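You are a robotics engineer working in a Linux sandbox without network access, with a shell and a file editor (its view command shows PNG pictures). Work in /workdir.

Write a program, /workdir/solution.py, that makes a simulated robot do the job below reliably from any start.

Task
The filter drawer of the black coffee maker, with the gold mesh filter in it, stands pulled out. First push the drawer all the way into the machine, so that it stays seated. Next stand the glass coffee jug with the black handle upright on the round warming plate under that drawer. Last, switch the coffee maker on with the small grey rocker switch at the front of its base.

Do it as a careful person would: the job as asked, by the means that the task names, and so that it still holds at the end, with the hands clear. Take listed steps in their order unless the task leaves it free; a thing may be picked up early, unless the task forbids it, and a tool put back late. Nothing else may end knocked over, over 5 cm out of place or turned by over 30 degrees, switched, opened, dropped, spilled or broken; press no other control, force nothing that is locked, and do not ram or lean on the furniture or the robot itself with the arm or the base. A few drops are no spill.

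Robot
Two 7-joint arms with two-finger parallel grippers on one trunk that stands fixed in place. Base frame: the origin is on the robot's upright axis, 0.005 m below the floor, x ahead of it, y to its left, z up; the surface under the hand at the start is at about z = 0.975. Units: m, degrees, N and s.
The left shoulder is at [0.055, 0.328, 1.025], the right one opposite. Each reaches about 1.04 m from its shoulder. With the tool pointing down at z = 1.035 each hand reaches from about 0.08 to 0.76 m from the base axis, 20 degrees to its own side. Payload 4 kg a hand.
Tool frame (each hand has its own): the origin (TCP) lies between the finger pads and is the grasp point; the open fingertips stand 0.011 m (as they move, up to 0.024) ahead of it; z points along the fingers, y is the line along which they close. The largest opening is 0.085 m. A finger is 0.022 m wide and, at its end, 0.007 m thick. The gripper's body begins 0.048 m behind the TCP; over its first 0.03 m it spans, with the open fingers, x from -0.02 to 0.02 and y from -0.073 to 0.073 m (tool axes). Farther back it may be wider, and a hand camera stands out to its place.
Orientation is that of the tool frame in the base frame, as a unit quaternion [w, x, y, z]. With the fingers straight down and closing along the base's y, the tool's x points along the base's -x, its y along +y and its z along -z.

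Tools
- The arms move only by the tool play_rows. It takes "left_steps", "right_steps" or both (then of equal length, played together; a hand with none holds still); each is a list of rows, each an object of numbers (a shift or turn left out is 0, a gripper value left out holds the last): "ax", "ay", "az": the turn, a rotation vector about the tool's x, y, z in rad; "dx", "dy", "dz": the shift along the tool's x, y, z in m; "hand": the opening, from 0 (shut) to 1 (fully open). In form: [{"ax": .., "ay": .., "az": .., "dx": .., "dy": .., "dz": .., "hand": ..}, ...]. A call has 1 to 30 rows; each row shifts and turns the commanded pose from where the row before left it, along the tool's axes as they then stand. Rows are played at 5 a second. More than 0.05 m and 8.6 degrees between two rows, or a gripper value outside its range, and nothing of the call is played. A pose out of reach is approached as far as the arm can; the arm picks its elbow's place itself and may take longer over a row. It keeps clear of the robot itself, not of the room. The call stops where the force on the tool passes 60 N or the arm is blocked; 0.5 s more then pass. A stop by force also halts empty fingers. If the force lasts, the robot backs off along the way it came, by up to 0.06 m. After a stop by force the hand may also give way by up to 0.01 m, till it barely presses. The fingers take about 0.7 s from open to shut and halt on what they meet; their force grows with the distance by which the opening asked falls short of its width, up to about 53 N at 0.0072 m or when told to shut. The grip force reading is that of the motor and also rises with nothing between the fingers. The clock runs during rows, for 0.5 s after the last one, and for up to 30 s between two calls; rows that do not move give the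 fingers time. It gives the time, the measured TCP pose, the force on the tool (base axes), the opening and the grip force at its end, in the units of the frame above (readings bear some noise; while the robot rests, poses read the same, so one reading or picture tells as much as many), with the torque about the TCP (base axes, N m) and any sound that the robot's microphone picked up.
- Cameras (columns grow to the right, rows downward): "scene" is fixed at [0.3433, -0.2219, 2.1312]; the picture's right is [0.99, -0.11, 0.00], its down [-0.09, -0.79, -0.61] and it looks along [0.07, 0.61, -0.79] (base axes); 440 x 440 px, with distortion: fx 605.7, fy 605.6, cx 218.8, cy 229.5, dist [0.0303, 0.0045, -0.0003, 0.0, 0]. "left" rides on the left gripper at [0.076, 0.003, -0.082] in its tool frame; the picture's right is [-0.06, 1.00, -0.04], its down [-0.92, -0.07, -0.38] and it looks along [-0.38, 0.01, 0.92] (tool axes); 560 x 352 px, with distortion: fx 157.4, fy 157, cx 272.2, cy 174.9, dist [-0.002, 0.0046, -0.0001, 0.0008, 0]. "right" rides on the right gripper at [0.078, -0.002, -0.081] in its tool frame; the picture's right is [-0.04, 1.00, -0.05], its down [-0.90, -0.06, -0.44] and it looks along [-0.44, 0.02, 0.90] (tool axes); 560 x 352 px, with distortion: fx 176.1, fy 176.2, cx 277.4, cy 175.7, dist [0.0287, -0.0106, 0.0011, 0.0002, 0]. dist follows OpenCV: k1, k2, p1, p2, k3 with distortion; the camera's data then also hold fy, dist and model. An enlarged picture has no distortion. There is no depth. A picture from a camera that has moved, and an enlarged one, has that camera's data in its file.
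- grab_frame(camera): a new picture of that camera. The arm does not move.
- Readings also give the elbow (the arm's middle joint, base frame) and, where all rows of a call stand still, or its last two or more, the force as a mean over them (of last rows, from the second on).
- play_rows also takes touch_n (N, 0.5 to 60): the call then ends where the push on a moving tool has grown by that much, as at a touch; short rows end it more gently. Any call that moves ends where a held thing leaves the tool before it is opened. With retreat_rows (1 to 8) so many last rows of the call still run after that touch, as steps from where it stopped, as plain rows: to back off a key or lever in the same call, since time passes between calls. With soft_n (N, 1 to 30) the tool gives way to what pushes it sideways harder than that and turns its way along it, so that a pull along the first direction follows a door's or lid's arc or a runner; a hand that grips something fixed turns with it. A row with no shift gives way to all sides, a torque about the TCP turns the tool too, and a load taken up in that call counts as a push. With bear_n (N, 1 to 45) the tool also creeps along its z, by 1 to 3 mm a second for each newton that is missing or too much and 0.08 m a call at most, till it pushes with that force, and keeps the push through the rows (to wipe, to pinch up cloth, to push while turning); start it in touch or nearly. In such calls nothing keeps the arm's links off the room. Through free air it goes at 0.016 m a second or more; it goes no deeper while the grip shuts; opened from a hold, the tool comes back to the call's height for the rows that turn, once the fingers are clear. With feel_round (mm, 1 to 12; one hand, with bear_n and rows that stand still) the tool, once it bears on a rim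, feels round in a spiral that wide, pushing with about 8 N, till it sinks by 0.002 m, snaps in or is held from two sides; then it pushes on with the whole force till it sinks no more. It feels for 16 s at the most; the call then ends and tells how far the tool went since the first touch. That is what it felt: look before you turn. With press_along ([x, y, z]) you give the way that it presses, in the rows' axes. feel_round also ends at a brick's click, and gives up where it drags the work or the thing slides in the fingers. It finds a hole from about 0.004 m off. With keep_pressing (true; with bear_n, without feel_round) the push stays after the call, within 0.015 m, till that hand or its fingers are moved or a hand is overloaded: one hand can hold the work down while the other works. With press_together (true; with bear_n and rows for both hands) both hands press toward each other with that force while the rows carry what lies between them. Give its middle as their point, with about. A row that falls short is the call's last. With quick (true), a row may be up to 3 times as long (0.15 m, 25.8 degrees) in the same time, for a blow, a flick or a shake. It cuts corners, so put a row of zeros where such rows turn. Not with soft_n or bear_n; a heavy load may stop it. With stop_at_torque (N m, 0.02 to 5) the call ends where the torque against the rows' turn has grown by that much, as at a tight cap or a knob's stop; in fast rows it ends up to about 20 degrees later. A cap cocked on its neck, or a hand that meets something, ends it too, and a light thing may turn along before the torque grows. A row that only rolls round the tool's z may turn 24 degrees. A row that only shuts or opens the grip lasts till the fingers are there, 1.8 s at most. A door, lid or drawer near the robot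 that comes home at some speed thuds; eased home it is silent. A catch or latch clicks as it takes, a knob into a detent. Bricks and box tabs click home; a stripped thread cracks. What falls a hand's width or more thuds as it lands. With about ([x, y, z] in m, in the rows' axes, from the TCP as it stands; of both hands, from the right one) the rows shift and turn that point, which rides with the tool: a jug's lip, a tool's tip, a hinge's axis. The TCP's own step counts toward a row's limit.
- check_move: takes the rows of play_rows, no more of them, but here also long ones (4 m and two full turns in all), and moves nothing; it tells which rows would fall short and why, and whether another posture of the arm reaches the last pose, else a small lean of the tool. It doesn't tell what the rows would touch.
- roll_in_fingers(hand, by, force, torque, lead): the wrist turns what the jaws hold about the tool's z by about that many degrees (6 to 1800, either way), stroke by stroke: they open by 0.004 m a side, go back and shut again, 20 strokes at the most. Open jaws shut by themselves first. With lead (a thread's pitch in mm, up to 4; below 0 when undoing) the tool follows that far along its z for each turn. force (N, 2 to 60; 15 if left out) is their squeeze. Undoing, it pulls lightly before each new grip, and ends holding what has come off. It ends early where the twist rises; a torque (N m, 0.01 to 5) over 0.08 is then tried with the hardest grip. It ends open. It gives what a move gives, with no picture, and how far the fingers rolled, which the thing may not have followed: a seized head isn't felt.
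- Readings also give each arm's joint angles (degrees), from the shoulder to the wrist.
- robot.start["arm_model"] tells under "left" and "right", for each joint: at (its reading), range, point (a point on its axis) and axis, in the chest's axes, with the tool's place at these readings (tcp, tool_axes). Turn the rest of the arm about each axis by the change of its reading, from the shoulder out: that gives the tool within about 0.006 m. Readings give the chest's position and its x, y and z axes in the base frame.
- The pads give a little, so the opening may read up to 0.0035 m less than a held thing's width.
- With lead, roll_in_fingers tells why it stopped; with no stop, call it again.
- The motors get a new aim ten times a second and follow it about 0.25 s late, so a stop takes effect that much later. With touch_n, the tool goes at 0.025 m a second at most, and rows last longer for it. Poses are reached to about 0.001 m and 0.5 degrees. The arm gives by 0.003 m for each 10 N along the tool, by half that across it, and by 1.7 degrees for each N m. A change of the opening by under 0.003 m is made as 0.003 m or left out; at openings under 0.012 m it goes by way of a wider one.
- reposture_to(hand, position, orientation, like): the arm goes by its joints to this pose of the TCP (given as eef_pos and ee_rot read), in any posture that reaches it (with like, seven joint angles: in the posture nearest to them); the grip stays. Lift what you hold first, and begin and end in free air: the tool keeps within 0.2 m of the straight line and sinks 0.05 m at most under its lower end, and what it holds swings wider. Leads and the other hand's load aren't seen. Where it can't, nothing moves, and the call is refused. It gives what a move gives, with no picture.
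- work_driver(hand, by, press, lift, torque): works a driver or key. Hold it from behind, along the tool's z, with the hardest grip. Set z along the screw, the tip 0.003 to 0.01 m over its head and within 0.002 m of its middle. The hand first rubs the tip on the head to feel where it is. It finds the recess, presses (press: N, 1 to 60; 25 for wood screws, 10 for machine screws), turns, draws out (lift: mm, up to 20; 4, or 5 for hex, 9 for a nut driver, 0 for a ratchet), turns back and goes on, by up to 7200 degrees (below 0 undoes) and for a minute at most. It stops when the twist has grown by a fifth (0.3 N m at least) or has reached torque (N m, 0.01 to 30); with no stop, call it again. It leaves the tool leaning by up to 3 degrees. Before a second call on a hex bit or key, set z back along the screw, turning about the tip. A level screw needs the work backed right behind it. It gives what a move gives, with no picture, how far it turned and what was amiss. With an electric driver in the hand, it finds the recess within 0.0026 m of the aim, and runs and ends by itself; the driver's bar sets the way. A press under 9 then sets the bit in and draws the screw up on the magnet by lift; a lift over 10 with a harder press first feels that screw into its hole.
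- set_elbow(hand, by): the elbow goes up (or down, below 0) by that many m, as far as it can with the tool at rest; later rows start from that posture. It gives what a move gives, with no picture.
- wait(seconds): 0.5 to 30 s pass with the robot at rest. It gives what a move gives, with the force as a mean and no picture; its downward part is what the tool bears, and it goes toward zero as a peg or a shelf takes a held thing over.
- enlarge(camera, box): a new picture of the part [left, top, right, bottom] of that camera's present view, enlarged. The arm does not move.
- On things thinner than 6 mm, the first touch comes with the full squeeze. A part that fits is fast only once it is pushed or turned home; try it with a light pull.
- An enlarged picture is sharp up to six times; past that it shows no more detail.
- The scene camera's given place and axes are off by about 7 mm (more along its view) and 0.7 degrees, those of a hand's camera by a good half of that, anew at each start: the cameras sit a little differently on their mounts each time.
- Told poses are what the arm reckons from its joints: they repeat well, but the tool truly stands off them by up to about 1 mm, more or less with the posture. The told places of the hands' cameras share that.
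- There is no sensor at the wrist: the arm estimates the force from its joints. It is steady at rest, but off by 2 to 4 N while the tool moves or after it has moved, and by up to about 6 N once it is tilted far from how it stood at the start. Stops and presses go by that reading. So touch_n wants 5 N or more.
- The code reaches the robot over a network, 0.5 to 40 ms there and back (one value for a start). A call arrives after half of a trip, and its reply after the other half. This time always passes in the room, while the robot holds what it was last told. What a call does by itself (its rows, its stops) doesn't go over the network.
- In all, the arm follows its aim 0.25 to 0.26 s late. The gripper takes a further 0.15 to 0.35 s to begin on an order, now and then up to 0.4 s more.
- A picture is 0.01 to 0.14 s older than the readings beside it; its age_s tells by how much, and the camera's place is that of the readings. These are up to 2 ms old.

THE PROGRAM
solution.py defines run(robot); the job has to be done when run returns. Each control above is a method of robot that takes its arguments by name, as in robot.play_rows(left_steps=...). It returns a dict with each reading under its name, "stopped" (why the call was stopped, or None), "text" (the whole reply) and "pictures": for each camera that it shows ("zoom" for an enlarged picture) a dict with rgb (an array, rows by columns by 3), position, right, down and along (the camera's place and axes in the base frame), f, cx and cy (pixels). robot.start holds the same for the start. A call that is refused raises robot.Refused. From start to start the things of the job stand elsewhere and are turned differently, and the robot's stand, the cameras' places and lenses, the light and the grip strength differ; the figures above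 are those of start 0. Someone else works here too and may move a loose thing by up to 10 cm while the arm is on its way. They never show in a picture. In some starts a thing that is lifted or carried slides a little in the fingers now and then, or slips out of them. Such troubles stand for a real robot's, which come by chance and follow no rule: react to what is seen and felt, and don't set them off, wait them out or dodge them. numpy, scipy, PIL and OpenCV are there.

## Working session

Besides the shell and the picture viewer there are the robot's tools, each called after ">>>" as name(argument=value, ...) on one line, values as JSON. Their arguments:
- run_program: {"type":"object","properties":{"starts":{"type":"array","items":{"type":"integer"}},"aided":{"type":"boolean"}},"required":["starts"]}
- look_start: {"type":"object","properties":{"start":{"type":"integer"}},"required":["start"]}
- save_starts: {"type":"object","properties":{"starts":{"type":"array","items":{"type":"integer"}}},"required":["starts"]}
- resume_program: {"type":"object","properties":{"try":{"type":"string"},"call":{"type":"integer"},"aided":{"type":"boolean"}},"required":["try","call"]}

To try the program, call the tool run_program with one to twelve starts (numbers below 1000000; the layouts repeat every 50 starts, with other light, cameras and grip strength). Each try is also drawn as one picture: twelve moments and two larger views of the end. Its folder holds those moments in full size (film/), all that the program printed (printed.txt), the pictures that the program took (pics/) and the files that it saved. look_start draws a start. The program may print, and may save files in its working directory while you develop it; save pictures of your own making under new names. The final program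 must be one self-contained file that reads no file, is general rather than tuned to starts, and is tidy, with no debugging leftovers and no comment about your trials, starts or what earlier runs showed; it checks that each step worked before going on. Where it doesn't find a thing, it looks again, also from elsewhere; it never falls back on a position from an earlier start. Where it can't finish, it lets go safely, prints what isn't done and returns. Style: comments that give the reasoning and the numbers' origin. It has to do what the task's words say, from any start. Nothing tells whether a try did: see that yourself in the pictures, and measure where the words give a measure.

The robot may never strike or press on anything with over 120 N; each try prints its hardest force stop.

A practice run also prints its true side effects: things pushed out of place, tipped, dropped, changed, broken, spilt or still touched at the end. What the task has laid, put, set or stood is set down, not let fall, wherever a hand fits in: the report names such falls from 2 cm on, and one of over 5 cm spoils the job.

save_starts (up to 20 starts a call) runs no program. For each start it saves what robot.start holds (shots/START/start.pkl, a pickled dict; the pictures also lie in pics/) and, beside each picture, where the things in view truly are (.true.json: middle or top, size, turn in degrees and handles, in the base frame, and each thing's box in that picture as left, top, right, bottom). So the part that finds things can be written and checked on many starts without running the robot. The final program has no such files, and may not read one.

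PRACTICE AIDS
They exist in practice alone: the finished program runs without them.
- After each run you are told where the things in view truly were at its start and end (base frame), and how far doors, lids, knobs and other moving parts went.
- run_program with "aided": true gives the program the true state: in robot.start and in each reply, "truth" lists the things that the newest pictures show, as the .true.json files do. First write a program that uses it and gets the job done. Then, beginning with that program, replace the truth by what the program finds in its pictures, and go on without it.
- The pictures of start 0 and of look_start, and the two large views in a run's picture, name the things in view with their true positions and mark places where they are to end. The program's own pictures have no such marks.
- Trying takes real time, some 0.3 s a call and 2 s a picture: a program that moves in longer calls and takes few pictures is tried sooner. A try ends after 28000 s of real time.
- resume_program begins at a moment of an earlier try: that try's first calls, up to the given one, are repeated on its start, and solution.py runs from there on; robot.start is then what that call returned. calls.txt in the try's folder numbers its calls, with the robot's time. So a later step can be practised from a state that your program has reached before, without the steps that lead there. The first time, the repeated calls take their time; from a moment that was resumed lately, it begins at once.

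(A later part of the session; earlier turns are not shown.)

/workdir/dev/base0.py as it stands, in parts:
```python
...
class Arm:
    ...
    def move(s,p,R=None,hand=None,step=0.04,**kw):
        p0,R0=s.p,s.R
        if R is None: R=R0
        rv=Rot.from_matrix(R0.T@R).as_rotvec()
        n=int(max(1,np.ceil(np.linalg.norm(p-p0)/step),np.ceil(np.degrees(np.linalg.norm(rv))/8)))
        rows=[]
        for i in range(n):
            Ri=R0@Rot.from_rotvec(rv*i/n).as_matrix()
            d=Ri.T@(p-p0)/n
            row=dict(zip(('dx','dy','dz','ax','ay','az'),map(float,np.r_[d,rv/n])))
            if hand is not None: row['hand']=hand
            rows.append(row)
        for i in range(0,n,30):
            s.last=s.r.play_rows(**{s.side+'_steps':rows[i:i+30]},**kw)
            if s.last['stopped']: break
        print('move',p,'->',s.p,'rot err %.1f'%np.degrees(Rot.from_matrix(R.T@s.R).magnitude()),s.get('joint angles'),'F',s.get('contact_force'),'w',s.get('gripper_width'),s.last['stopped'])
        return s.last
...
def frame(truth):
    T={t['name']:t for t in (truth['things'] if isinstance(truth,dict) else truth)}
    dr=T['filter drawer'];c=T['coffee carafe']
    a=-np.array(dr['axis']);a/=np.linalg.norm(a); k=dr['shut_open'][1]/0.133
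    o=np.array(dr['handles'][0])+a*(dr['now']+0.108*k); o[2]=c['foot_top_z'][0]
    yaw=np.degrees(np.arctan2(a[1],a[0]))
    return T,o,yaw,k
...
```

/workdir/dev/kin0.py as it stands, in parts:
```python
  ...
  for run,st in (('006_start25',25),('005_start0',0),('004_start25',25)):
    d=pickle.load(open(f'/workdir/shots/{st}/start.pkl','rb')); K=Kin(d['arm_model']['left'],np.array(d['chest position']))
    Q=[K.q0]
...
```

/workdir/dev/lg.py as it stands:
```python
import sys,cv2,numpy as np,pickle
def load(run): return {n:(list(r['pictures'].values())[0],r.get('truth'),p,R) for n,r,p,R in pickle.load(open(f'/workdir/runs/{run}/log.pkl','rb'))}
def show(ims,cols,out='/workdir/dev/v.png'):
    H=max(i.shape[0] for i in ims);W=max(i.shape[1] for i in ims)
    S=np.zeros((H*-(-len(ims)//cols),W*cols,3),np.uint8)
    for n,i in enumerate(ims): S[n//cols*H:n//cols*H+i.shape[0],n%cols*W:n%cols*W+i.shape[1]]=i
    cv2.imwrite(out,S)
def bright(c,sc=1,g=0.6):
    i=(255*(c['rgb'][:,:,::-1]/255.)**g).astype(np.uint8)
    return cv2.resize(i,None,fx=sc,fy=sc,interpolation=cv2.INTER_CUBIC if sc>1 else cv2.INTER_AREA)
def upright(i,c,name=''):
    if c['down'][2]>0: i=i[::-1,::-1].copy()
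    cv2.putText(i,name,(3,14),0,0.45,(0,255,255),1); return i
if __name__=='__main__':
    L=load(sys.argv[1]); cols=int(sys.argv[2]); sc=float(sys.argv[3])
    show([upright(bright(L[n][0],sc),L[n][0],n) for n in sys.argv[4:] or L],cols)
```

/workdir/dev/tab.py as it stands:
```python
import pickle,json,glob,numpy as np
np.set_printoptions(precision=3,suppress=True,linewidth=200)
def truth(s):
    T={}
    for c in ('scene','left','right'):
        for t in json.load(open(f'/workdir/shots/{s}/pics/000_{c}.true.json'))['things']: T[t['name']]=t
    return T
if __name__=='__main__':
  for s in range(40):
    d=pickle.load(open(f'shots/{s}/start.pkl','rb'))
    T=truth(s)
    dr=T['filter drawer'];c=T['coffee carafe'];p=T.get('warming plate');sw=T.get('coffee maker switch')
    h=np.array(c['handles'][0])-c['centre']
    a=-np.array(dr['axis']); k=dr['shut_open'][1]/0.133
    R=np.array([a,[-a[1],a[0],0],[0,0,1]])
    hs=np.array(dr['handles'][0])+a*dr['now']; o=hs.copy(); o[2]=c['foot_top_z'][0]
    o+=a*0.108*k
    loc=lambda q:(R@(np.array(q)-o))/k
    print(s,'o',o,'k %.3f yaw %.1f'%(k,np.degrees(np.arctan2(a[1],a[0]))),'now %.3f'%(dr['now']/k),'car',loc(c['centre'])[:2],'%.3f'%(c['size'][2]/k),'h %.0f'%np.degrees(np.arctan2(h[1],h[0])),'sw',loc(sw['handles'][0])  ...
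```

View /workdir/dev/v.png

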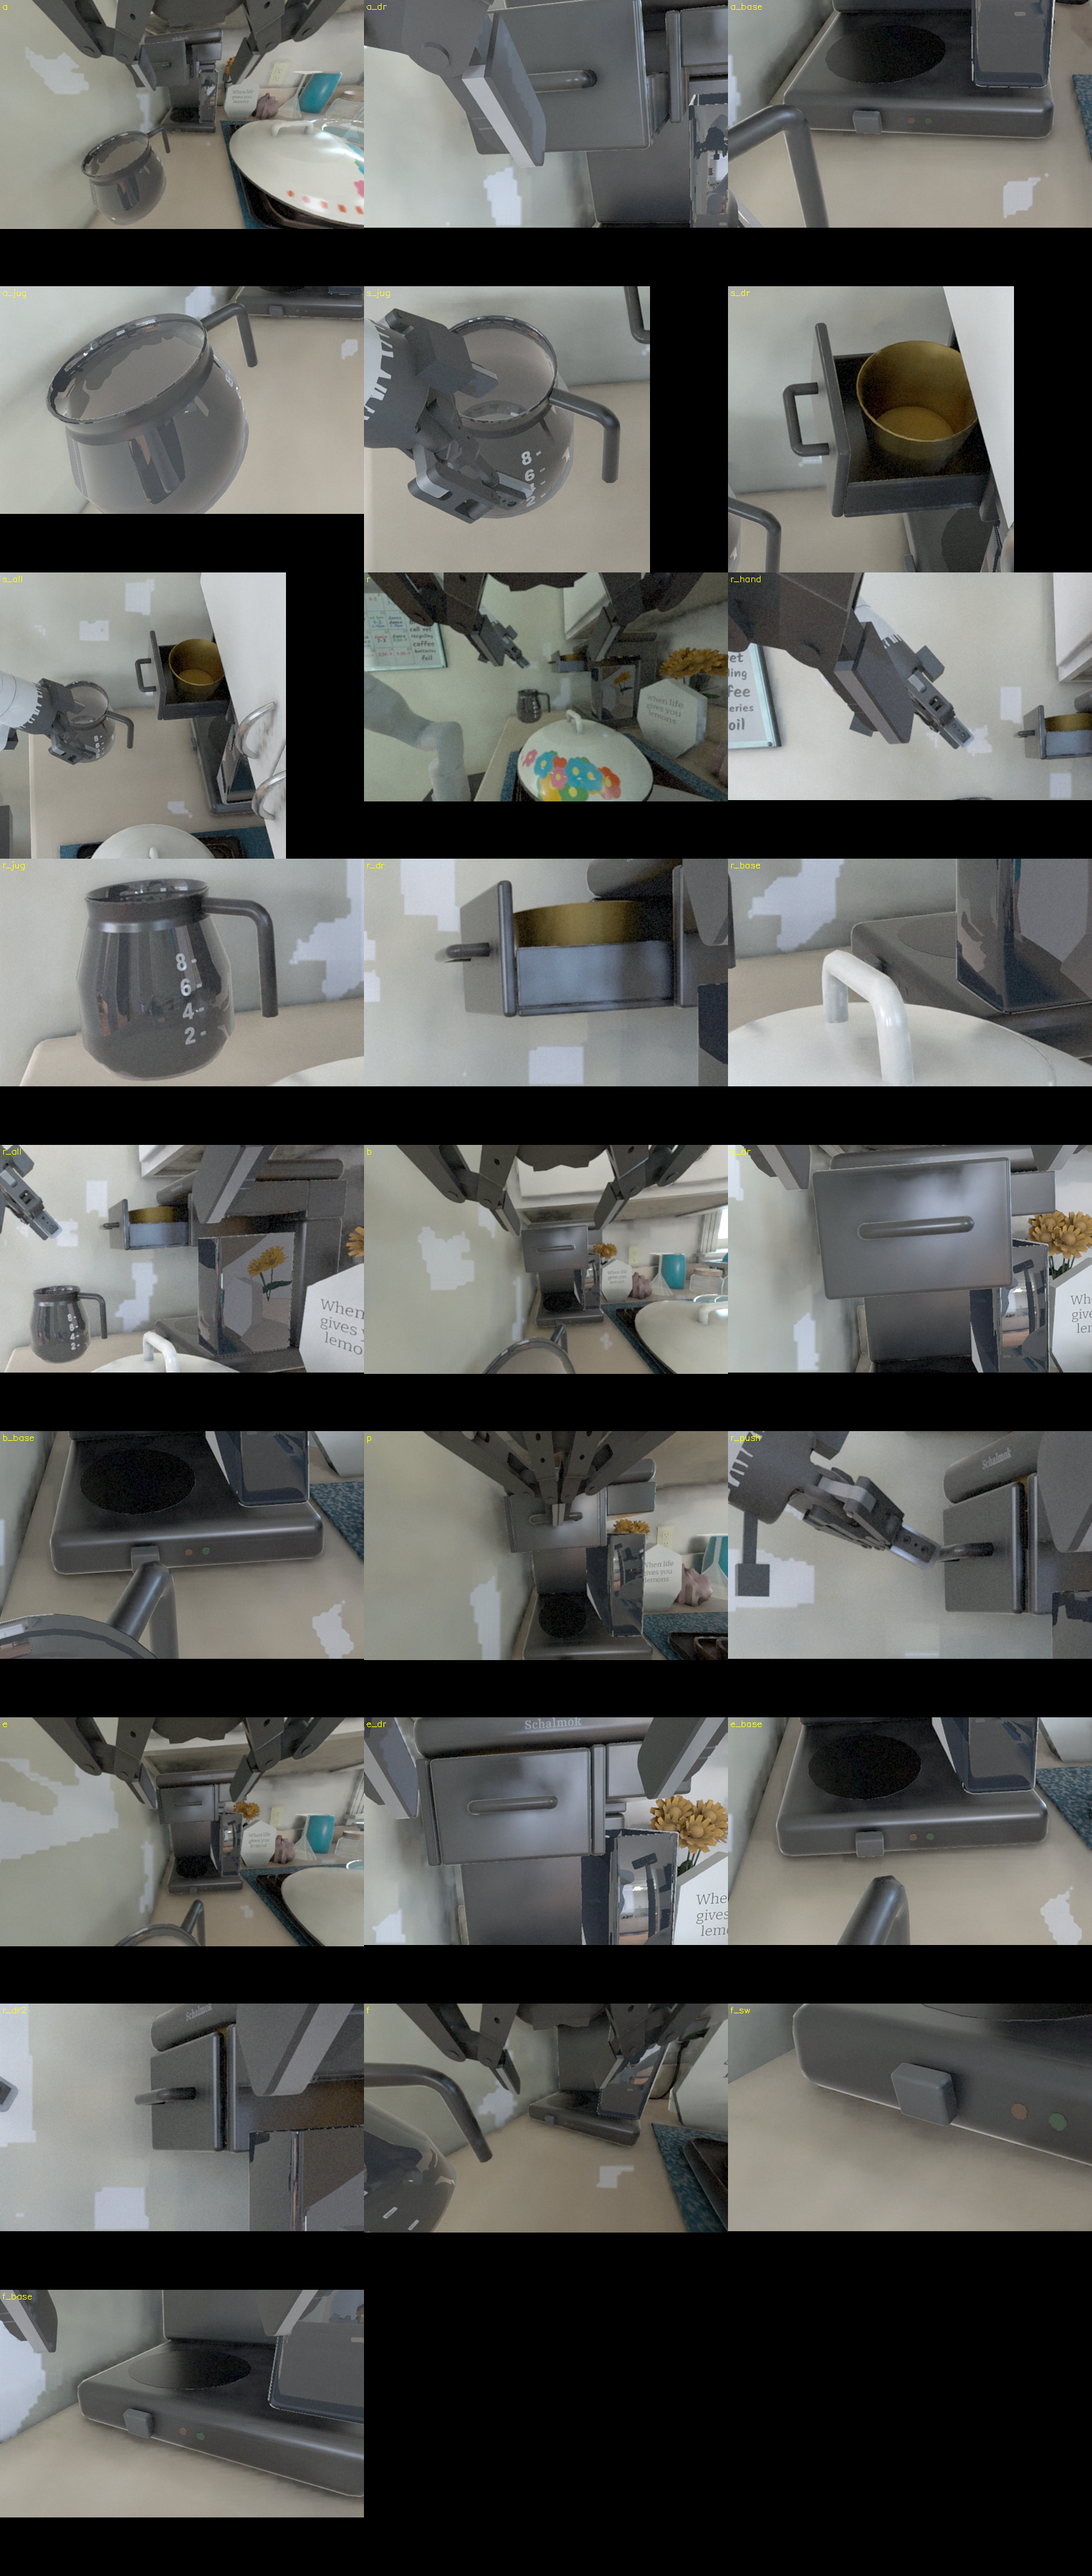

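```bash
cd /workdir && python - <<'E'
import pickle,numpy as np,sys
sys.path.insert(0,'dev')
from tab import truth
np.set_printoptions(precision=3,suppress=True,linewidth=200)
d=pickle.load(open('shots/0/start.pkl','rb'))
for s in ('left','right'):
    for k,v in d['arm_model'][s].items(): print(s,k,np.array(v).tolist() if k in('at','range','point','tcp') else '')
print(d['pictures']['left'].keys())
for s in range(40):
    d=pickle.load(open(f'shots/{s}/start.pkl','rb'))
    if s in(1,3,5,11,19,21,29,34,37): print(s,np.array(d['left_ee_rot']),np.array(d['right_ee_rot']),np.array(d['left_joint angles']).round(),np.array(d['left_elbow']),np.array(d['right_joint angles']).round(),np.array(d['right_elbow']))
for n,t in truth(0).items(): print({k:v for k,v in t.items() if k!='box'})
from lg import *
L=load('005_start0')
for n in ('a','a_dr'): print({k:v for k,v in L[n][0].items() if k!='rgb'})
E
```

```text
left at [-109.27, -21.07, -77.2, 89.87, -20.69, 94.77, -148.75]
left range [[-175.0, 175.0], [-126.0, 126.0], [-175.0, 175.0], [2.0, 145.0], [-175.0, 175.0], [-117.0, 117.0], [-175.0, 175.0]]
left point [[0.06, 0.33, -0.1284], [0.0549, 0.3282, 0.0], [0.0739, 0.2547, 0.1963], [0.1021, 0.1783, 0.3904], [0.283, 0.2809, 0.4052], [0.3734, 0.3355, 0.4139], [0.3735, 0.3349, 0.2464]]
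left axis 
left slides 
left tcp [0.3734, 0.3346, 0.1044]
left tool_axes 
right at [116.77, -41.91, 60.08, 92.79, 37.45, 107.41, 128.22]
right range [[-175.0, 175.0], [-126.0, 126.0], [-175.0, 175.0], [2.0, 145.0], [-175.0, 175.0], [-117.0, 117.0], [-175.0, 175.0]]
right point [[0.06, -0.33, -0.1284], [0.0648, -0.3276, 0.0], [0.1338, -0.4502, 0.1566], [0.1924, -0.5734, 0.3168], [0.3109, -0.4148, 0.3823], [0.3734, -0.3353, 0.4138], [0.3733, -0.3357, 0.2463]]
right axis 
right slides 
right tcp [0.3733, -0.3362, 0.1043]
right tool_axes 
dict_keys(['position', 'right', 'down', 'along', 'f', 'cx', 'cy', 'fy', 'dist', 'model', 'age_s', 'rgb'])
1 [0.    0.001 1.    0.   ] [0.001 0.001 1.    0.001] [ -92.  -20.  -55.   83.  -17.  108. -147.] [0.057 0.18  1.418] [ 53.  32.   1.  33.  -0. 115. 128.] [ 0.199 -0.156  1.382]
3 [ 0.001 -0.001  1.     0.   ] [0.001 0.    1.    0.001] [ -81.  -16.  -49.   80.  -13.  110. -151.] [0.035 0.214 1.429] [ 50.  30.  -0.  33.   0. 118. 130.] [ 0.199 -0.174  1.39 ]
5 [0. 0. 1. 0.] [0. 0. 1. 0.] [ 55. -20.  22.  82.   9. 117. 150.] [-0.017  0.452  1.42 ] [  80.   21.  111.   93.  -20.   95. -149.] [ 0.102 -0.179  1.416]
11 [-0.001  0.     1.    -0.002] [ 0.001 -0.001  1.    -0.001] [-107.  -16.  -82.   90.  -16.   92. -156.] [0.083 0.213 1.429] [  38.   24.   64.   72.  -22.   96. -159.] [ 0.205 -0.227  1.406]
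19 [0. 0. 1. 0.] [0.    0.001 1.    0.   ] [ -35.   -3.  -12.   83.   -1.  100. -157.] [0.038 0.322 1.445] [ 40.  35.  -4.  30.   3. 114. 138.] [ 0.251 -0.18   1.368]
21 [ 0.001 -0.003  1.    -0.001] [ 0.001 -0.001  1.     0.   ] [ 73. -12.  55.  72.  10. 115. 165.] [0.045 0.41  1.438] [115. -40.  62.  93.  36. 106. 131.] [ 0.18  -0.567  1.351]
29 [0.    0.    1.    0.002] [0.    0.001 1.    0.   ] [ 56. -20.  23.  81.   9. 117. 149.] [-0.014  0.452  1.421] [115. -40.  62.  93.  36. 106. 131.] [ 0.18  -0.568  1.351]
34 [0. 0. 1. 0.] [0.    0.    1.    0.001] [ -27.   -4.   -1.   78.   -0.  106. -154.] [0.031 0.321 1.445] [ 46.  28.  -7.  37.   4. 115. 129.] [ 0.201 -0.191  1.396]
37 [0. 0. 1. 0.] [0.    0.001 1.    0.   ] [ -6.  20. -31.  70.  10.  93. 158.] [0.197 0.352 1.422] [115. -40.  62.  93.  36. 106. 131.] [ 0.181 -0.568  1.35 ]
{'name': 'filter drawer', 'centre': [0.543, 0.438, 1.231], 'handles': [[0.461, 0.438, 1.253]], 'moves': 'slides', 'axis': [-1.0, 0.0, 0.0], 'now': 0.114, 'shut_open': [0.0, 0.133]}
{'name': 'coffee carafe', 'centre': [0.377, 0.472, 1.05], 'size': [0.134, 0.181, 0.149], 'yaw': 63.0, 'tilt': 0, 'foot_top_z': [0.975, 1.124], 'handles': [[0.449, 0.436, 1.058]]}
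{'name': 'warming plate', 'top': [0.683, 0.438, 1.018], 'size': [0.136, 0.136], 'yaw': -90.0}
{'name': 'coffee maker switch', 'centre': [0.587, 0.438, 0.996], 'handles': [[0.583, 0.438, 0.995]], 'moves': 'turns', 'axis': [0.0, 1.0, 0.0], 'pivot': [0.589, 0.438, 0.997], 'now': -12.0, 'shut_open': [-12.0, 12.0]}
{'name': 'floral pot lid', 'centre': [0.455, 0.136, 1.085], 'size': [0.25, 0.25, 0.095], 'yaw': -90.0, 'tilt': 7, 'foot_top_z': [1.022, 1.148], 'handles': [[0.455, 0.141, 1.124]]}
{'name': 'mesh coffee filter', 'centre': [0.566, 0.438, 1.246], 'size': [0.106, 0.106, 0.071], 'yaw': -90.0, 'tilt': 0, 'foot_top_z': [1.211, 1.282]}
{'name': 'glass turntable plate', 'centre': [0.471, -0.105, 1.036], 'size': [0.305, 0.305, 0.011], 'yaw': -90.0, 'tilt': 0, 'foot_top_z': [1.03, 1.042]}
{'name': 'plastic bowl lid', 'centre': [0.661, -0.4, 1.116], 'size': [0.255, 0.255, 0.015], 'yaw': 90.0, 'tilt': 95, 'foot_top_z': [0.989, 1.244]}
{'name': 'stemless wine glass', 'centre': [0.66, -0.27, 1.038], 'size': [0.076, 0.076, 0.115], 'yaw': -90.0, 'tilt': 0, 'foot_top_z': [0.98, 1.095]}
{'name': 'water tank', 'centre': [0.685, 0.315, 1.119], 'size': [0.066, 0.143, 0.202], 'yaw': -90.0, 'tilt': 0, 'foot_top_z': [1.018, 1.219]}
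{'name': 'dish rack', 'centre': [0.64, -0.518, 1.054], 'size': [0.365, 0.35, 0.136], 'yaw': -90.0, 'tilt': 0, 'foot_top_z': [0.986, 1.122]}
{'name': 'round storage lid', 'centre': [0.606, -0.59, 1.068], 'size': [0.157, 0.157, 0.021], 'yaw': -90.0, 'tilt': 93, 'foot_top_z': [0.989, 1.147]}
{'name': 'wooden drain board', 'centre': [0.646, -0.516, 0.981], 'size': [0.366, 0.393, 0.011], 'yaw': -90.0, 'tilt': 0, 'foot_top_z': [0.975, 0.986]}
{'name': 'baking sheet', 'centre': [0.471, -0.008, 1.016], 'size': [0.403, 0.265, 0.028], 'yaw': -89.0, 'tilt': 0, 'foot_top_z': [1.002, 1.03]}
{'name': 'drying mat', 'centre': [0.497, -0.026, 0.978], 'size': [0.553, 0.415, 0.005], 'yaw': -90.0, 'tilt': 0, 'foot_top_z': [0.975, 0.98]}
{'position': array([0.244, 0.324, 1.259]), 'right': array([-0.154,  0.986,  0.06 ]), 'down': array([0.466, 0.019, 0.884]), 'along': array([ 0.871,  0.164, -0.463]), 'f': 157.4, 'cx': 272.2, 'cy': 174.9, 'fy': 157.0, 'dist': array([-0.002,  0.005, -0.   ,  0.001,  0.   ]), 'model': 'radial', 'age_s': 0.017}
{'position': array([0.244, 0.323, 1.259]), 'right': array([-0.154,  0.986,  0.061]), 'down': array([0.467, 0.018, 0.884]), 'along': array([ 0.871,  0.164, -0.463]), 'f': 528.0, 'cx': 121.9, 'cy': -30.6, 'age_s': 0.047}
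```

```bash
mkdir -p /workdir/src && cd /workdir/src && cat > p0_head.py <<'E'
"""Shut the coffee maker's filter drawer, stand the jug on the plate, switch on.

One hand does the whole job. Its camera finds the machine and the jug by
fitting simple solid models to their outlines (Scene), every move is first
played through on a model of the arm (Routes), and every step is checked by
sight before the next one begins (Job).

A pose is [x, y, z, yaw, bank, tilt] in m and degrees: turns about z, then the
new x, then the new y. The things' shapes were measured in rectified close-up
pictures. They are given at nominal size; the actual scale is fitted.
"""
import copy
import itertools
from types import SimpleNamespace

import cv2
import numpy as np
from scipy.spatial.distance import cdist
from scipy.spatial.transform import Rotation

# The machine's frame: origin on the counter under the middle of the warming
# plate, x into the machine, y to the left. Boxes are (low corner, high corner).
BASE = ((-0.094, -0.158, 0.0), (0.15, 0.078, 0.043))
COLUMN = ((0.08, -0.158, 0.0), (0.15, 0.078, 0.33))
TANK = ((-0.07, -0.156, 0.043), (0.074, -0.09, 0.245))
HEAD = ((-0.088, -0.158, 0.233), (0.15, 0.078, 0.362))
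DRAWER_FRONT = ((-0.083, -0.066, 0.233), (-0.074, 0.066, 0.321))
PULL = ((-0.1135, -0.046, 0.2725), (-0.1025, 0.046, 0.2835))  # the drawer's bar handle
PLATE_Z = BASE[1][2]
DRAWER_TRAVEL = 0.133

# The kitchen corner round the machine, as zones to keep out of.
KITCHEN = (
    ((-2.0, 0.12, -1.0), (1.0, 1.0, 2.0)),       # side wall
    ((-0.445, -2.0, -1.0), (1.0, 1.0, 0.0)),     # counter
    ((-0.105, -2.0, 0.40), (1.0, 1.0, 2.0)),     # wall cabinet
    ((-0.15, -2.0, 0.40), (1.0, -0.2, 2.0)),     # its handles
    ((-0.42, -2.0, 0.0), (1.0, -0.16, 0.06)),    # drying mat and baking sheets
    ((-0.37, -0.45, 0.0), (-0.09, -0.18, 0.17)),  # pot lid on them
    ((-0.03, -2.0, 0.0), (1.0, -0.16, 0.40)),    # ornaments at the back
    ((-0.26, -2.0, 0.0), (1.0, -0.66, 0.28)),    # glasses and dish rack
)
# Where the jug may stand, and how high it reaches, as long as it isn't found.
JUG_ZONE = ((-0.52, -0.25, 0.0), (0.08, 0.12, 0.15))

# The jug's frame: origin in the middle of its foot, x toward the handle.
JUG_HEIGHT = 0.149
RIM_RADIUS = 0.061
HANDLE = ((0.058, 0.0, 0.137), (0.095, 0.0, 0.137), (0.107, 0.0, 0.125), (0.107, 0.0, 0.041))
HANDLE_RADIUS = 0.007

FULL_OPENING = 0.085
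E
cat > p1_geom.py <<'E'


class GiveUp(Exception):
    """The job can't go on; the text says why."""


def wrap(degrees):
    return (np.asarray(degrees) + 180.0) % 360.0 - 180.0


def unit(vectors):
    return vectors / np.linalg.norm(vectors, axis=-1, keepdims=True)


def rotation(pose):
    return Rotation.from_euler('ZXY', np.asarray(pose, float)[..., 3:], degrees=True)


def pose_of(position, turn):
    return np.r_[position, turn.as_euler('ZXY', degrees=True)]


def tool_pose(position, yaw, pitch):
    """The fingers point to `yaw` and `pitch` below the level, the camera under them."""
    return np.r_[position, yaw, 0.0, 90.0 + pitch]


def place(frame, points):
    """Points that are given in the frame of a pose, seen from outside it."""
    return np.asarray(points) @ rotation(frame).as_matrix().T + frame[:3]


def compose(frame, pose):
    return pose_of(place(frame, pose[:3]), rotation(frame) * rotation(pose))


def inverse(pose):
    back = rotation(pose).inv()
    return pose_of(-back.apply(pose[:3]), back)


def shifted(pose, shift):
    return np.r_[pose[:3] + shift, pose[3:]]


def backed(pose, distance):
    """The tool drawn back along its fingers."""
    return np.r_[place(pose, (0.0, 0.0, -distance)), pose[3:]]


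def difference(goal, start):
    """The change from pose to pose, each angle the short way round."""
    change = np.asarray(goal) - start
    change[..., 3:] = wrap(change[..., 3:])
    return change


def extent(change, metres, degrees):
    """How many steps of that length and turn a change of pose is worth."""
    return np.maximum(np.linalg.norm(change[..., :3], axis=-1) / metres,
                      np.linalg.norm(change[..., 3:], axis=-1) / degrees)


def beads(start, end, radius, count):
    """A row of balls (x, y, z, radius)."""
    return np.c_[np.linspace(start, end, count), np.full(count, radius)]


def ring(radius, height, count):
    angles = np.linspace(0.0, 2.0 * np.pi, count, endpoint=False)
    return np.c_[radius * np.cos(angles), radius * np.sin(angles), np.full(count, height)]


def box_gaps(balls, boxes):
    """The distance of each ball from each box; below 0 where they overlap."""
    beyond = [np.maximum(boxes[:, 0, i] - balls[..., i, None], balls[..., i, None] - boxes[:, 1, i])
              for i in range(3)]
    outside = np.sqrt(sum(np.maximum(b, 0.0) ** 2 for b in beyond))
    return outside + np.minimum(np.maximum.reduce(beyond), 0.0) - balls[..., 3:]


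def ball_gaps(balls, others):
    apart = cdist(balls[..., :3].reshape(-1, 3), others[:, :3])
    return apart.reshape(*balls.shape[:-1], -1) - balls[..., 3:] - others[:, 3]


def tip_reach(opening):
    """How far the fingertips stand ahead of the TCP: they swing on 57.5 mm links."""
    return np.sqrt(0.0575 ** 2 - (opening / 2 - 0.0057) ** 2) - 0.033


def hand_balls(opening):
    """The hand as balls in the tool frame: those of the fingertips, and the rest."""
    tip, tips = tip_reach(opening), []
    rest = [beads((0, 0, -0.088), (0, 0, -0.15), 0.04, 3),                     # body
            beads((0, 0, -0.19), (0, 0, -0.27), 0.05, 3),                      # wrist
            beads((0.055, 0, -0.11), (0.082, 0, -0.102), 0.028, 2),            # camera
            beads((0.06, -0.025, -0.155), (0.06, 0.025, -0.155), 0.028, 2),    # wrist module
            beads((-0.036, 0, -0.095), (-0.036, 0, -0.11), 0.025, 2)]          # plug
    for side in (-1, 1):
        pad, knuckle = side * (opening / 2 + 0.004), side * (opening / 2 + 0.012)
        tips += [beads((x, pad, tip - 0.004), (x, pad, tip - 0.028), 0.006, 3)
                 for x in (-0.006, 0.006)]
        rest.append(beads((0, knuckle, tip - 0.054), (0, side * 0.05, -0.078), 0.021, 3))
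    return np.concatenate(tips), np.concatenate(rest)


def jug_balls(scale):
    """The jug as balls in its own frame; the foot, which touches down, is left out."""
    return scale * np.r_[np.c_[ring(0.03, 0.06, 8), np.full(8, 0.038)],
                         np.c_[ring(0.053, 0.141, 20), np.full(20, 0.009)],
                         beads(HANDLE[0], HANDLE[1], 0.008, 3),
                         beads(HANDLE[2], (0.107, 0.0, 0.052), 0.008, 6)]
E
cat > p2_arm.py <<'E'


class Arm:
    """One arm: its readings, its moves and a model of its joints."""

    def __init__(self, robot, side):
        self.robot, self.side, self.reply = robot, side, robot.start
        model, chest = robot.start['arm_model'][side], np.array(robot.start['chest position'])
        self.rest, self.limits = np.radians(model['at']), np.radians(model['range']).T
        self.points, self.axes = np.array(model['point']) + chest, unit(np.array(model['axis']))
        self.tcp, self.tool_axes = np.array(model['tcp']) + chest, np.array(model['tool_axes']).T
        self.camera = place(inverse(self.pose), robot.start['pictures'][side]['position'])

    def read(self, name):
        return np.array(self.reply[f'{self.side}_{name}'], float)

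    @property
    def pose(self):
        return pose_of(self.read('eef_pos'), Rotation.from_quat(np.roll(self.read('ee_rot'), -1)))

    @property
    def joints(self):
        return np.radians(self.read('joint angles'))

    @property
    def opening(self):
        return float(self.read('gripper_width'))

    def rows(self, poses, metres, degrees):
        """Rows, none longer than that, that lead from here through the poses."""
        track = [self.pose]
        for goal in poses:
            start = track[-1]
            change = difference(goal, start)
            count = int(np.ceil(extent(change, metres, degrees) - 1e-6))
            track += [start + change * (i + 1) / count for i in range(count)]
        rows = []
        for start, goal in zip(track, track[1:]):
            step = compose(inverse(start), goal)
            values = np.r_[step[:3], rotation(step).as_rotvec()].tolist()
            rows.append(dict(zip(('dx', 'dy', 'dz', 'ax', 'ay', 'az'), values)))
        return rows

    def play(self, rows, **options):
        """Play the rows, 30 to a call; False if something stopped them."""
        for first in range(0, len(rows), 30):
            steps = {f'{self.side}_steps': rows[first:first + 30]}
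            self.reply = self.robot.play_rows(**steps, **options)
            if self.reply['stopped']:
                return False
        return True

    def move(self, *poses, speed=0.15, **options):
        """Go through the poses; a row lasts 0.2 s and may turn by 8.6 degrees."""
        return self.play(self.rows(poses, 0.2 * speed, 7.5), **options)

    def nudge(self, shift, **options):
        return self.move(shifted(self.pose, shift), **options)

    def grip(self, opening):
        """Drive the fingers to that opening; the still rows cover their lag."""
        if abs(opening - self.opening) > 0.002:
            self.play([{'hand': opening / FULL_OPENING}] * 3)

    def reaches(self, poses):
        """Ask the robot itself, which also knows where its own body is."""
        rows = self.rows(poses, 0.3, 60.0)[:30]
        return not rows or 'fall short' not in self.robot.check_move(
            **{f'{self.side}_steps': rows})['text']

    def forward(self, joints):
        """For each row of joint angles: the TCP, the tool's axes, the joints' points and axes."""
        turn, shift = np.tile(np.eye(3), (len(joints), 1, 1)), np.zeros((len(joints), 3))
        points, axes = [], []
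        for point, axis, angles in zip(self.points, self.axes, (joints - self.rest).T):
            points.append(turn @ point + shift)
            axes.append(turn @ axis)
            turn = turn @ Rotation.from_rotvec(np.outer(angles, axis)).as_matrix()
            shift = points[-1] - turn @ point
        return turn @ self.tcp + shift, turn @ self.tool_axes, np.stack(points, 1), np.stack(axes, 1)

    def follow(self, joints, poses):
        """Follow a small step as the robot does, with the least motion of the joints.

        Gives the new joint angles, and whether each pose was reached.
        """
        wanted = rotation(poses).as_matrix()
        for _ in range(4):
            tcp, turn, points, axes = self.forward(joints)
            error = np.c_[poses[:, :3] - tcp, 0.5 * np.cross(turn, wanted, axis=1).sum(2)]
            effect = np.concatenate([np.cross(axes, tcp[:, None] - points), axes], 2)
            for _ in range(2):  # the second time without the joints that are at a stop
                square = effect.transpose(0, 2, 1) @ effect + 2e-4 * np.eye(6)
                change = (effect @ np.linalg.solve(square, error[..., None]))[..., 0]
                moved = np.clip(joints + np.clip(change, -0.4, 0.4), *self.limits)
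                effect[moved == joints] = 0.0
            joints = moved
        return joints, np.linalg.norm(error * (1, 1, 1, 0.2, 0.2, 0.2), axis=1) < 0.002

    def balls(self, joints, riders):
        """For each row of joint angles: the balls that ride on the tool, then the links.

        The links are 15 mm fatter than they are, as the elbow's place is only foreseen.
        """
        tcp, turn, points, _ = self.forward(joints)
        shoulder, elbow, wrist = points[:, 1], points[:, 3], points[:, 5]
        centres = np.concatenate([riders[:, :3] @ turn.transpose(0, 2, 1) + tcp[:, None],
                                  np.linspace(wrist, elbow, 6, axis=1),
                                  np.linspace(elbow, shoulder, 6, axis=1)[:, 1:4]], 1)
        radii = np.r_[riders[:, 3], 0.08, np.full(4, 0.065), 0.085, np.full(3, 0.07)]
        return np.dstack([centres, np.broadcast_to(radii, centres.shape[:2])])


class Routes:
    """Ways for the hand, played through on the model leg by leg.

    A way is a namespace of the choices and poses that make it up. Ways that
    leave the arm's reach or come too near to anything drop out.
    """
    LEAST_GAP = 0.003  # about what sight and the arm may be off together
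    EASY_GAP = 0.025   # anything nearer than this makes a way cost more

    def __init__(self, arm, idle_arm, scene):
        self.arm, self.scene = arm, scene
        self.idle = idle_arm.balls(idle_arm.joints[None], hand_balls(FULL_OPENING)[1])[0]
        self.ways = [SimpleNamespace(poses=[arm.pose])]
        self.joints, self.cost = arm.joints[None], np.zeros(1)

    def select(self, indices):
        self.ways = [copy.copy(self.ways[i]) for i in indices]
        self.joints, self.cost = self.joints[indices], self.cost[indices]
        return self

    def keep(self, count):
        return self.select(np.argsort(self.cost)[:count])

    def branch(self, name, options, cost=lambda option: 0.0):
        """Split every way into one for each option."""
        self.select(np.repeat(np.arange(len(self.ways)), len(options)))
        for i, (way, option) in enumerate(zip(self.ways, itertools.cycle(options))):
            setattr(way, name, option)
            self.cost[i] += cost(option)
        return self

    def gaps(self, balls, with_jug):
        scene = self.scene
        local = np.concatenate([place(inverse(scene.machine), balls[..., :3]), balls[..., 3:]], -1)
        others = np.r_[self.idle, scene.jug_obstacle()] if with_jug else self.idle
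        return np.concatenate([box_gaps(local, scene.obstacles()), ball_gaps(balls, others)], -1)

    def clearance(self, balls, balls_now, with_jug):
        """The least gap of each set of balls. What is near already may stay as near."""
        allowance = np.maximum(0.0, 2 * self.LEAST_GAP - self.gaps(balls_now, with_jug))
        return (self.gaps(balls, with_jug) + allowance).min((1, 2))

    def extend(self, name, goal, opening, touching=False, carrying=False):
        """Add a straight leg to the pose goal(way), which the way keeps under that name.

        While touching, the fingertips may meet things; while carrying, the jug
        rides along as way.grasp holds it.
        """
        if not self.ways:
            return self
        for way in self.ways:
            way.poses = way.poses + [goal(way)]
            setattr(way, name, way.poses[-1])
        start = np.array([way.poses[-2] for way in self.ways])
        change = difference([way.poses[-1] for way in self.ways], start)
        steps = np.ceil(extent(change, 0.025, 8.0) - 1e-6)
        hand, hand_now = (np.concatenate(hand_balls(width)[touching or carrying:])
                          for width in (opening, self.arm.opening))
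        arm_now = self.arm.balls(self.arm.joints[None], hand_now)
        if carrying:
            jug = jug_balls(self.scene.scale)
            load = np.array([place(way.grasp.jug, jug[:, :3]) for way in self.ways])
        gap, strain = np.full(len(start), self.EASY_GAP), np.zeros(len(start))
        for step in range(1, int(steps.max()) + 1):
            going = np.flatnonzero((steps >= step) & (gap >= self.LEAST_GAP))
            if not len(going):
                break
            poses = start[going] + change[going] * (step / steps[going, None])
            joints, reached = self.arm.follow(self.joints[going], poses)
            free = self.clearance(self.arm.balls(joints, hand), arm_now, not carrying)
            if carrying:
                centres = load[going] @ rotation(poses).inv().as_matrix() + poses[:, None, :3]
                balls = np.dstack([centres, np.broadcast_to(jug[:, 3], centres.shape[:2])])
                free = np.minimum(free, self.clearance(balls, self.scene.jug_obstacle(), False))
            self.joints[going] = joints
            gap[going] = np.where(reached, np.minimum(gap[going], free), -1.0)
            strain[going] += np.abs(joints[:, None] - self.arm.limits).min((1, 2)) < 0.02
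        # A step with a joint at its stop counts fourfold: there the elbow is hard to foresee.
        self.cost += 0.03 * (steps + 3 * strain) + 2.0 * (1.0 - gap / self.EASY_GAP) ** 2
        return self.select(np.flatnonzero(gap >= self.LEAST_GAP))

    def approach(self, goal, opening):
        """Lead from here to goal(way): straight, over the top, or by way of a place
        that has room to spin the hand either way round. way.approach lists the poses.
        """
        scene, here = self.scene, self.arm.pose
        level = scene.point(0, 0, JUG_HEIGHT)[2] + 0.07
        hubs = [scene.point(x, y, 0) for x, y in ((-0.26, -0.06), (-0.36, -0.1), (-0.5, -0.2))]

        def stations(way):
            end, (kind, hub) = goal(way), way.detour
            if kind == 'straight':
                return [here] * 5 + [end]
            up, over = (np.r_[pose[:2], max(pose[2], level), pose[3:]] for pose in (here, end))
            if kind == 'over':
                return [up] * 4 + [over, end]
            spin = wrap(end[3] - here[3])
            if kind == 'long spin':
                spin -= np.copysign(360.0, spin)
            return [up] + [tool_pose(np.r_[hub[:2], level], here[3] + part * spin, 90)
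                           for part in (0.0, 0.5, 1.0)] + [over, end]

        self.branch('detour', [('straight', None), ('over', None)]
                    + list(itertools.product(('short spin', 'long spin'), hubs)))
        for way in self.ways:
            way.approach = stations(way)
        for i in range(6):
            self.extend('start', lambda way: way.approach[i], opening)
        return self

    def best(self):
        """The cheapest way that the robot agrees to, or None."""
        return next((way for way in self.keep(25).ways if self.arm.reaches(way.poses)), None)
E
```

```text
(no output)
```

```bash
cd /workdir && ls -la src && wc -l src/*
```

```text
total 32
drwxr-xr-x 2 agent agent  4096 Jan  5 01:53 .
drwxr-xr-x 8 agent agent  4096 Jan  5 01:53 ..
-rw-r--r-- 1 agent agent  2332 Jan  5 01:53 p0_head.py
-rw-r--r-- 1 agent agent  4155 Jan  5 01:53 p1_geom.py
-rw-r--r-- 1 agent agent 11233 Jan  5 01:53 p2_arm.py
   52 src/p0_head.py
  113 src/p1_geom.py
  226 src/p2_arm.py
  391 total
```

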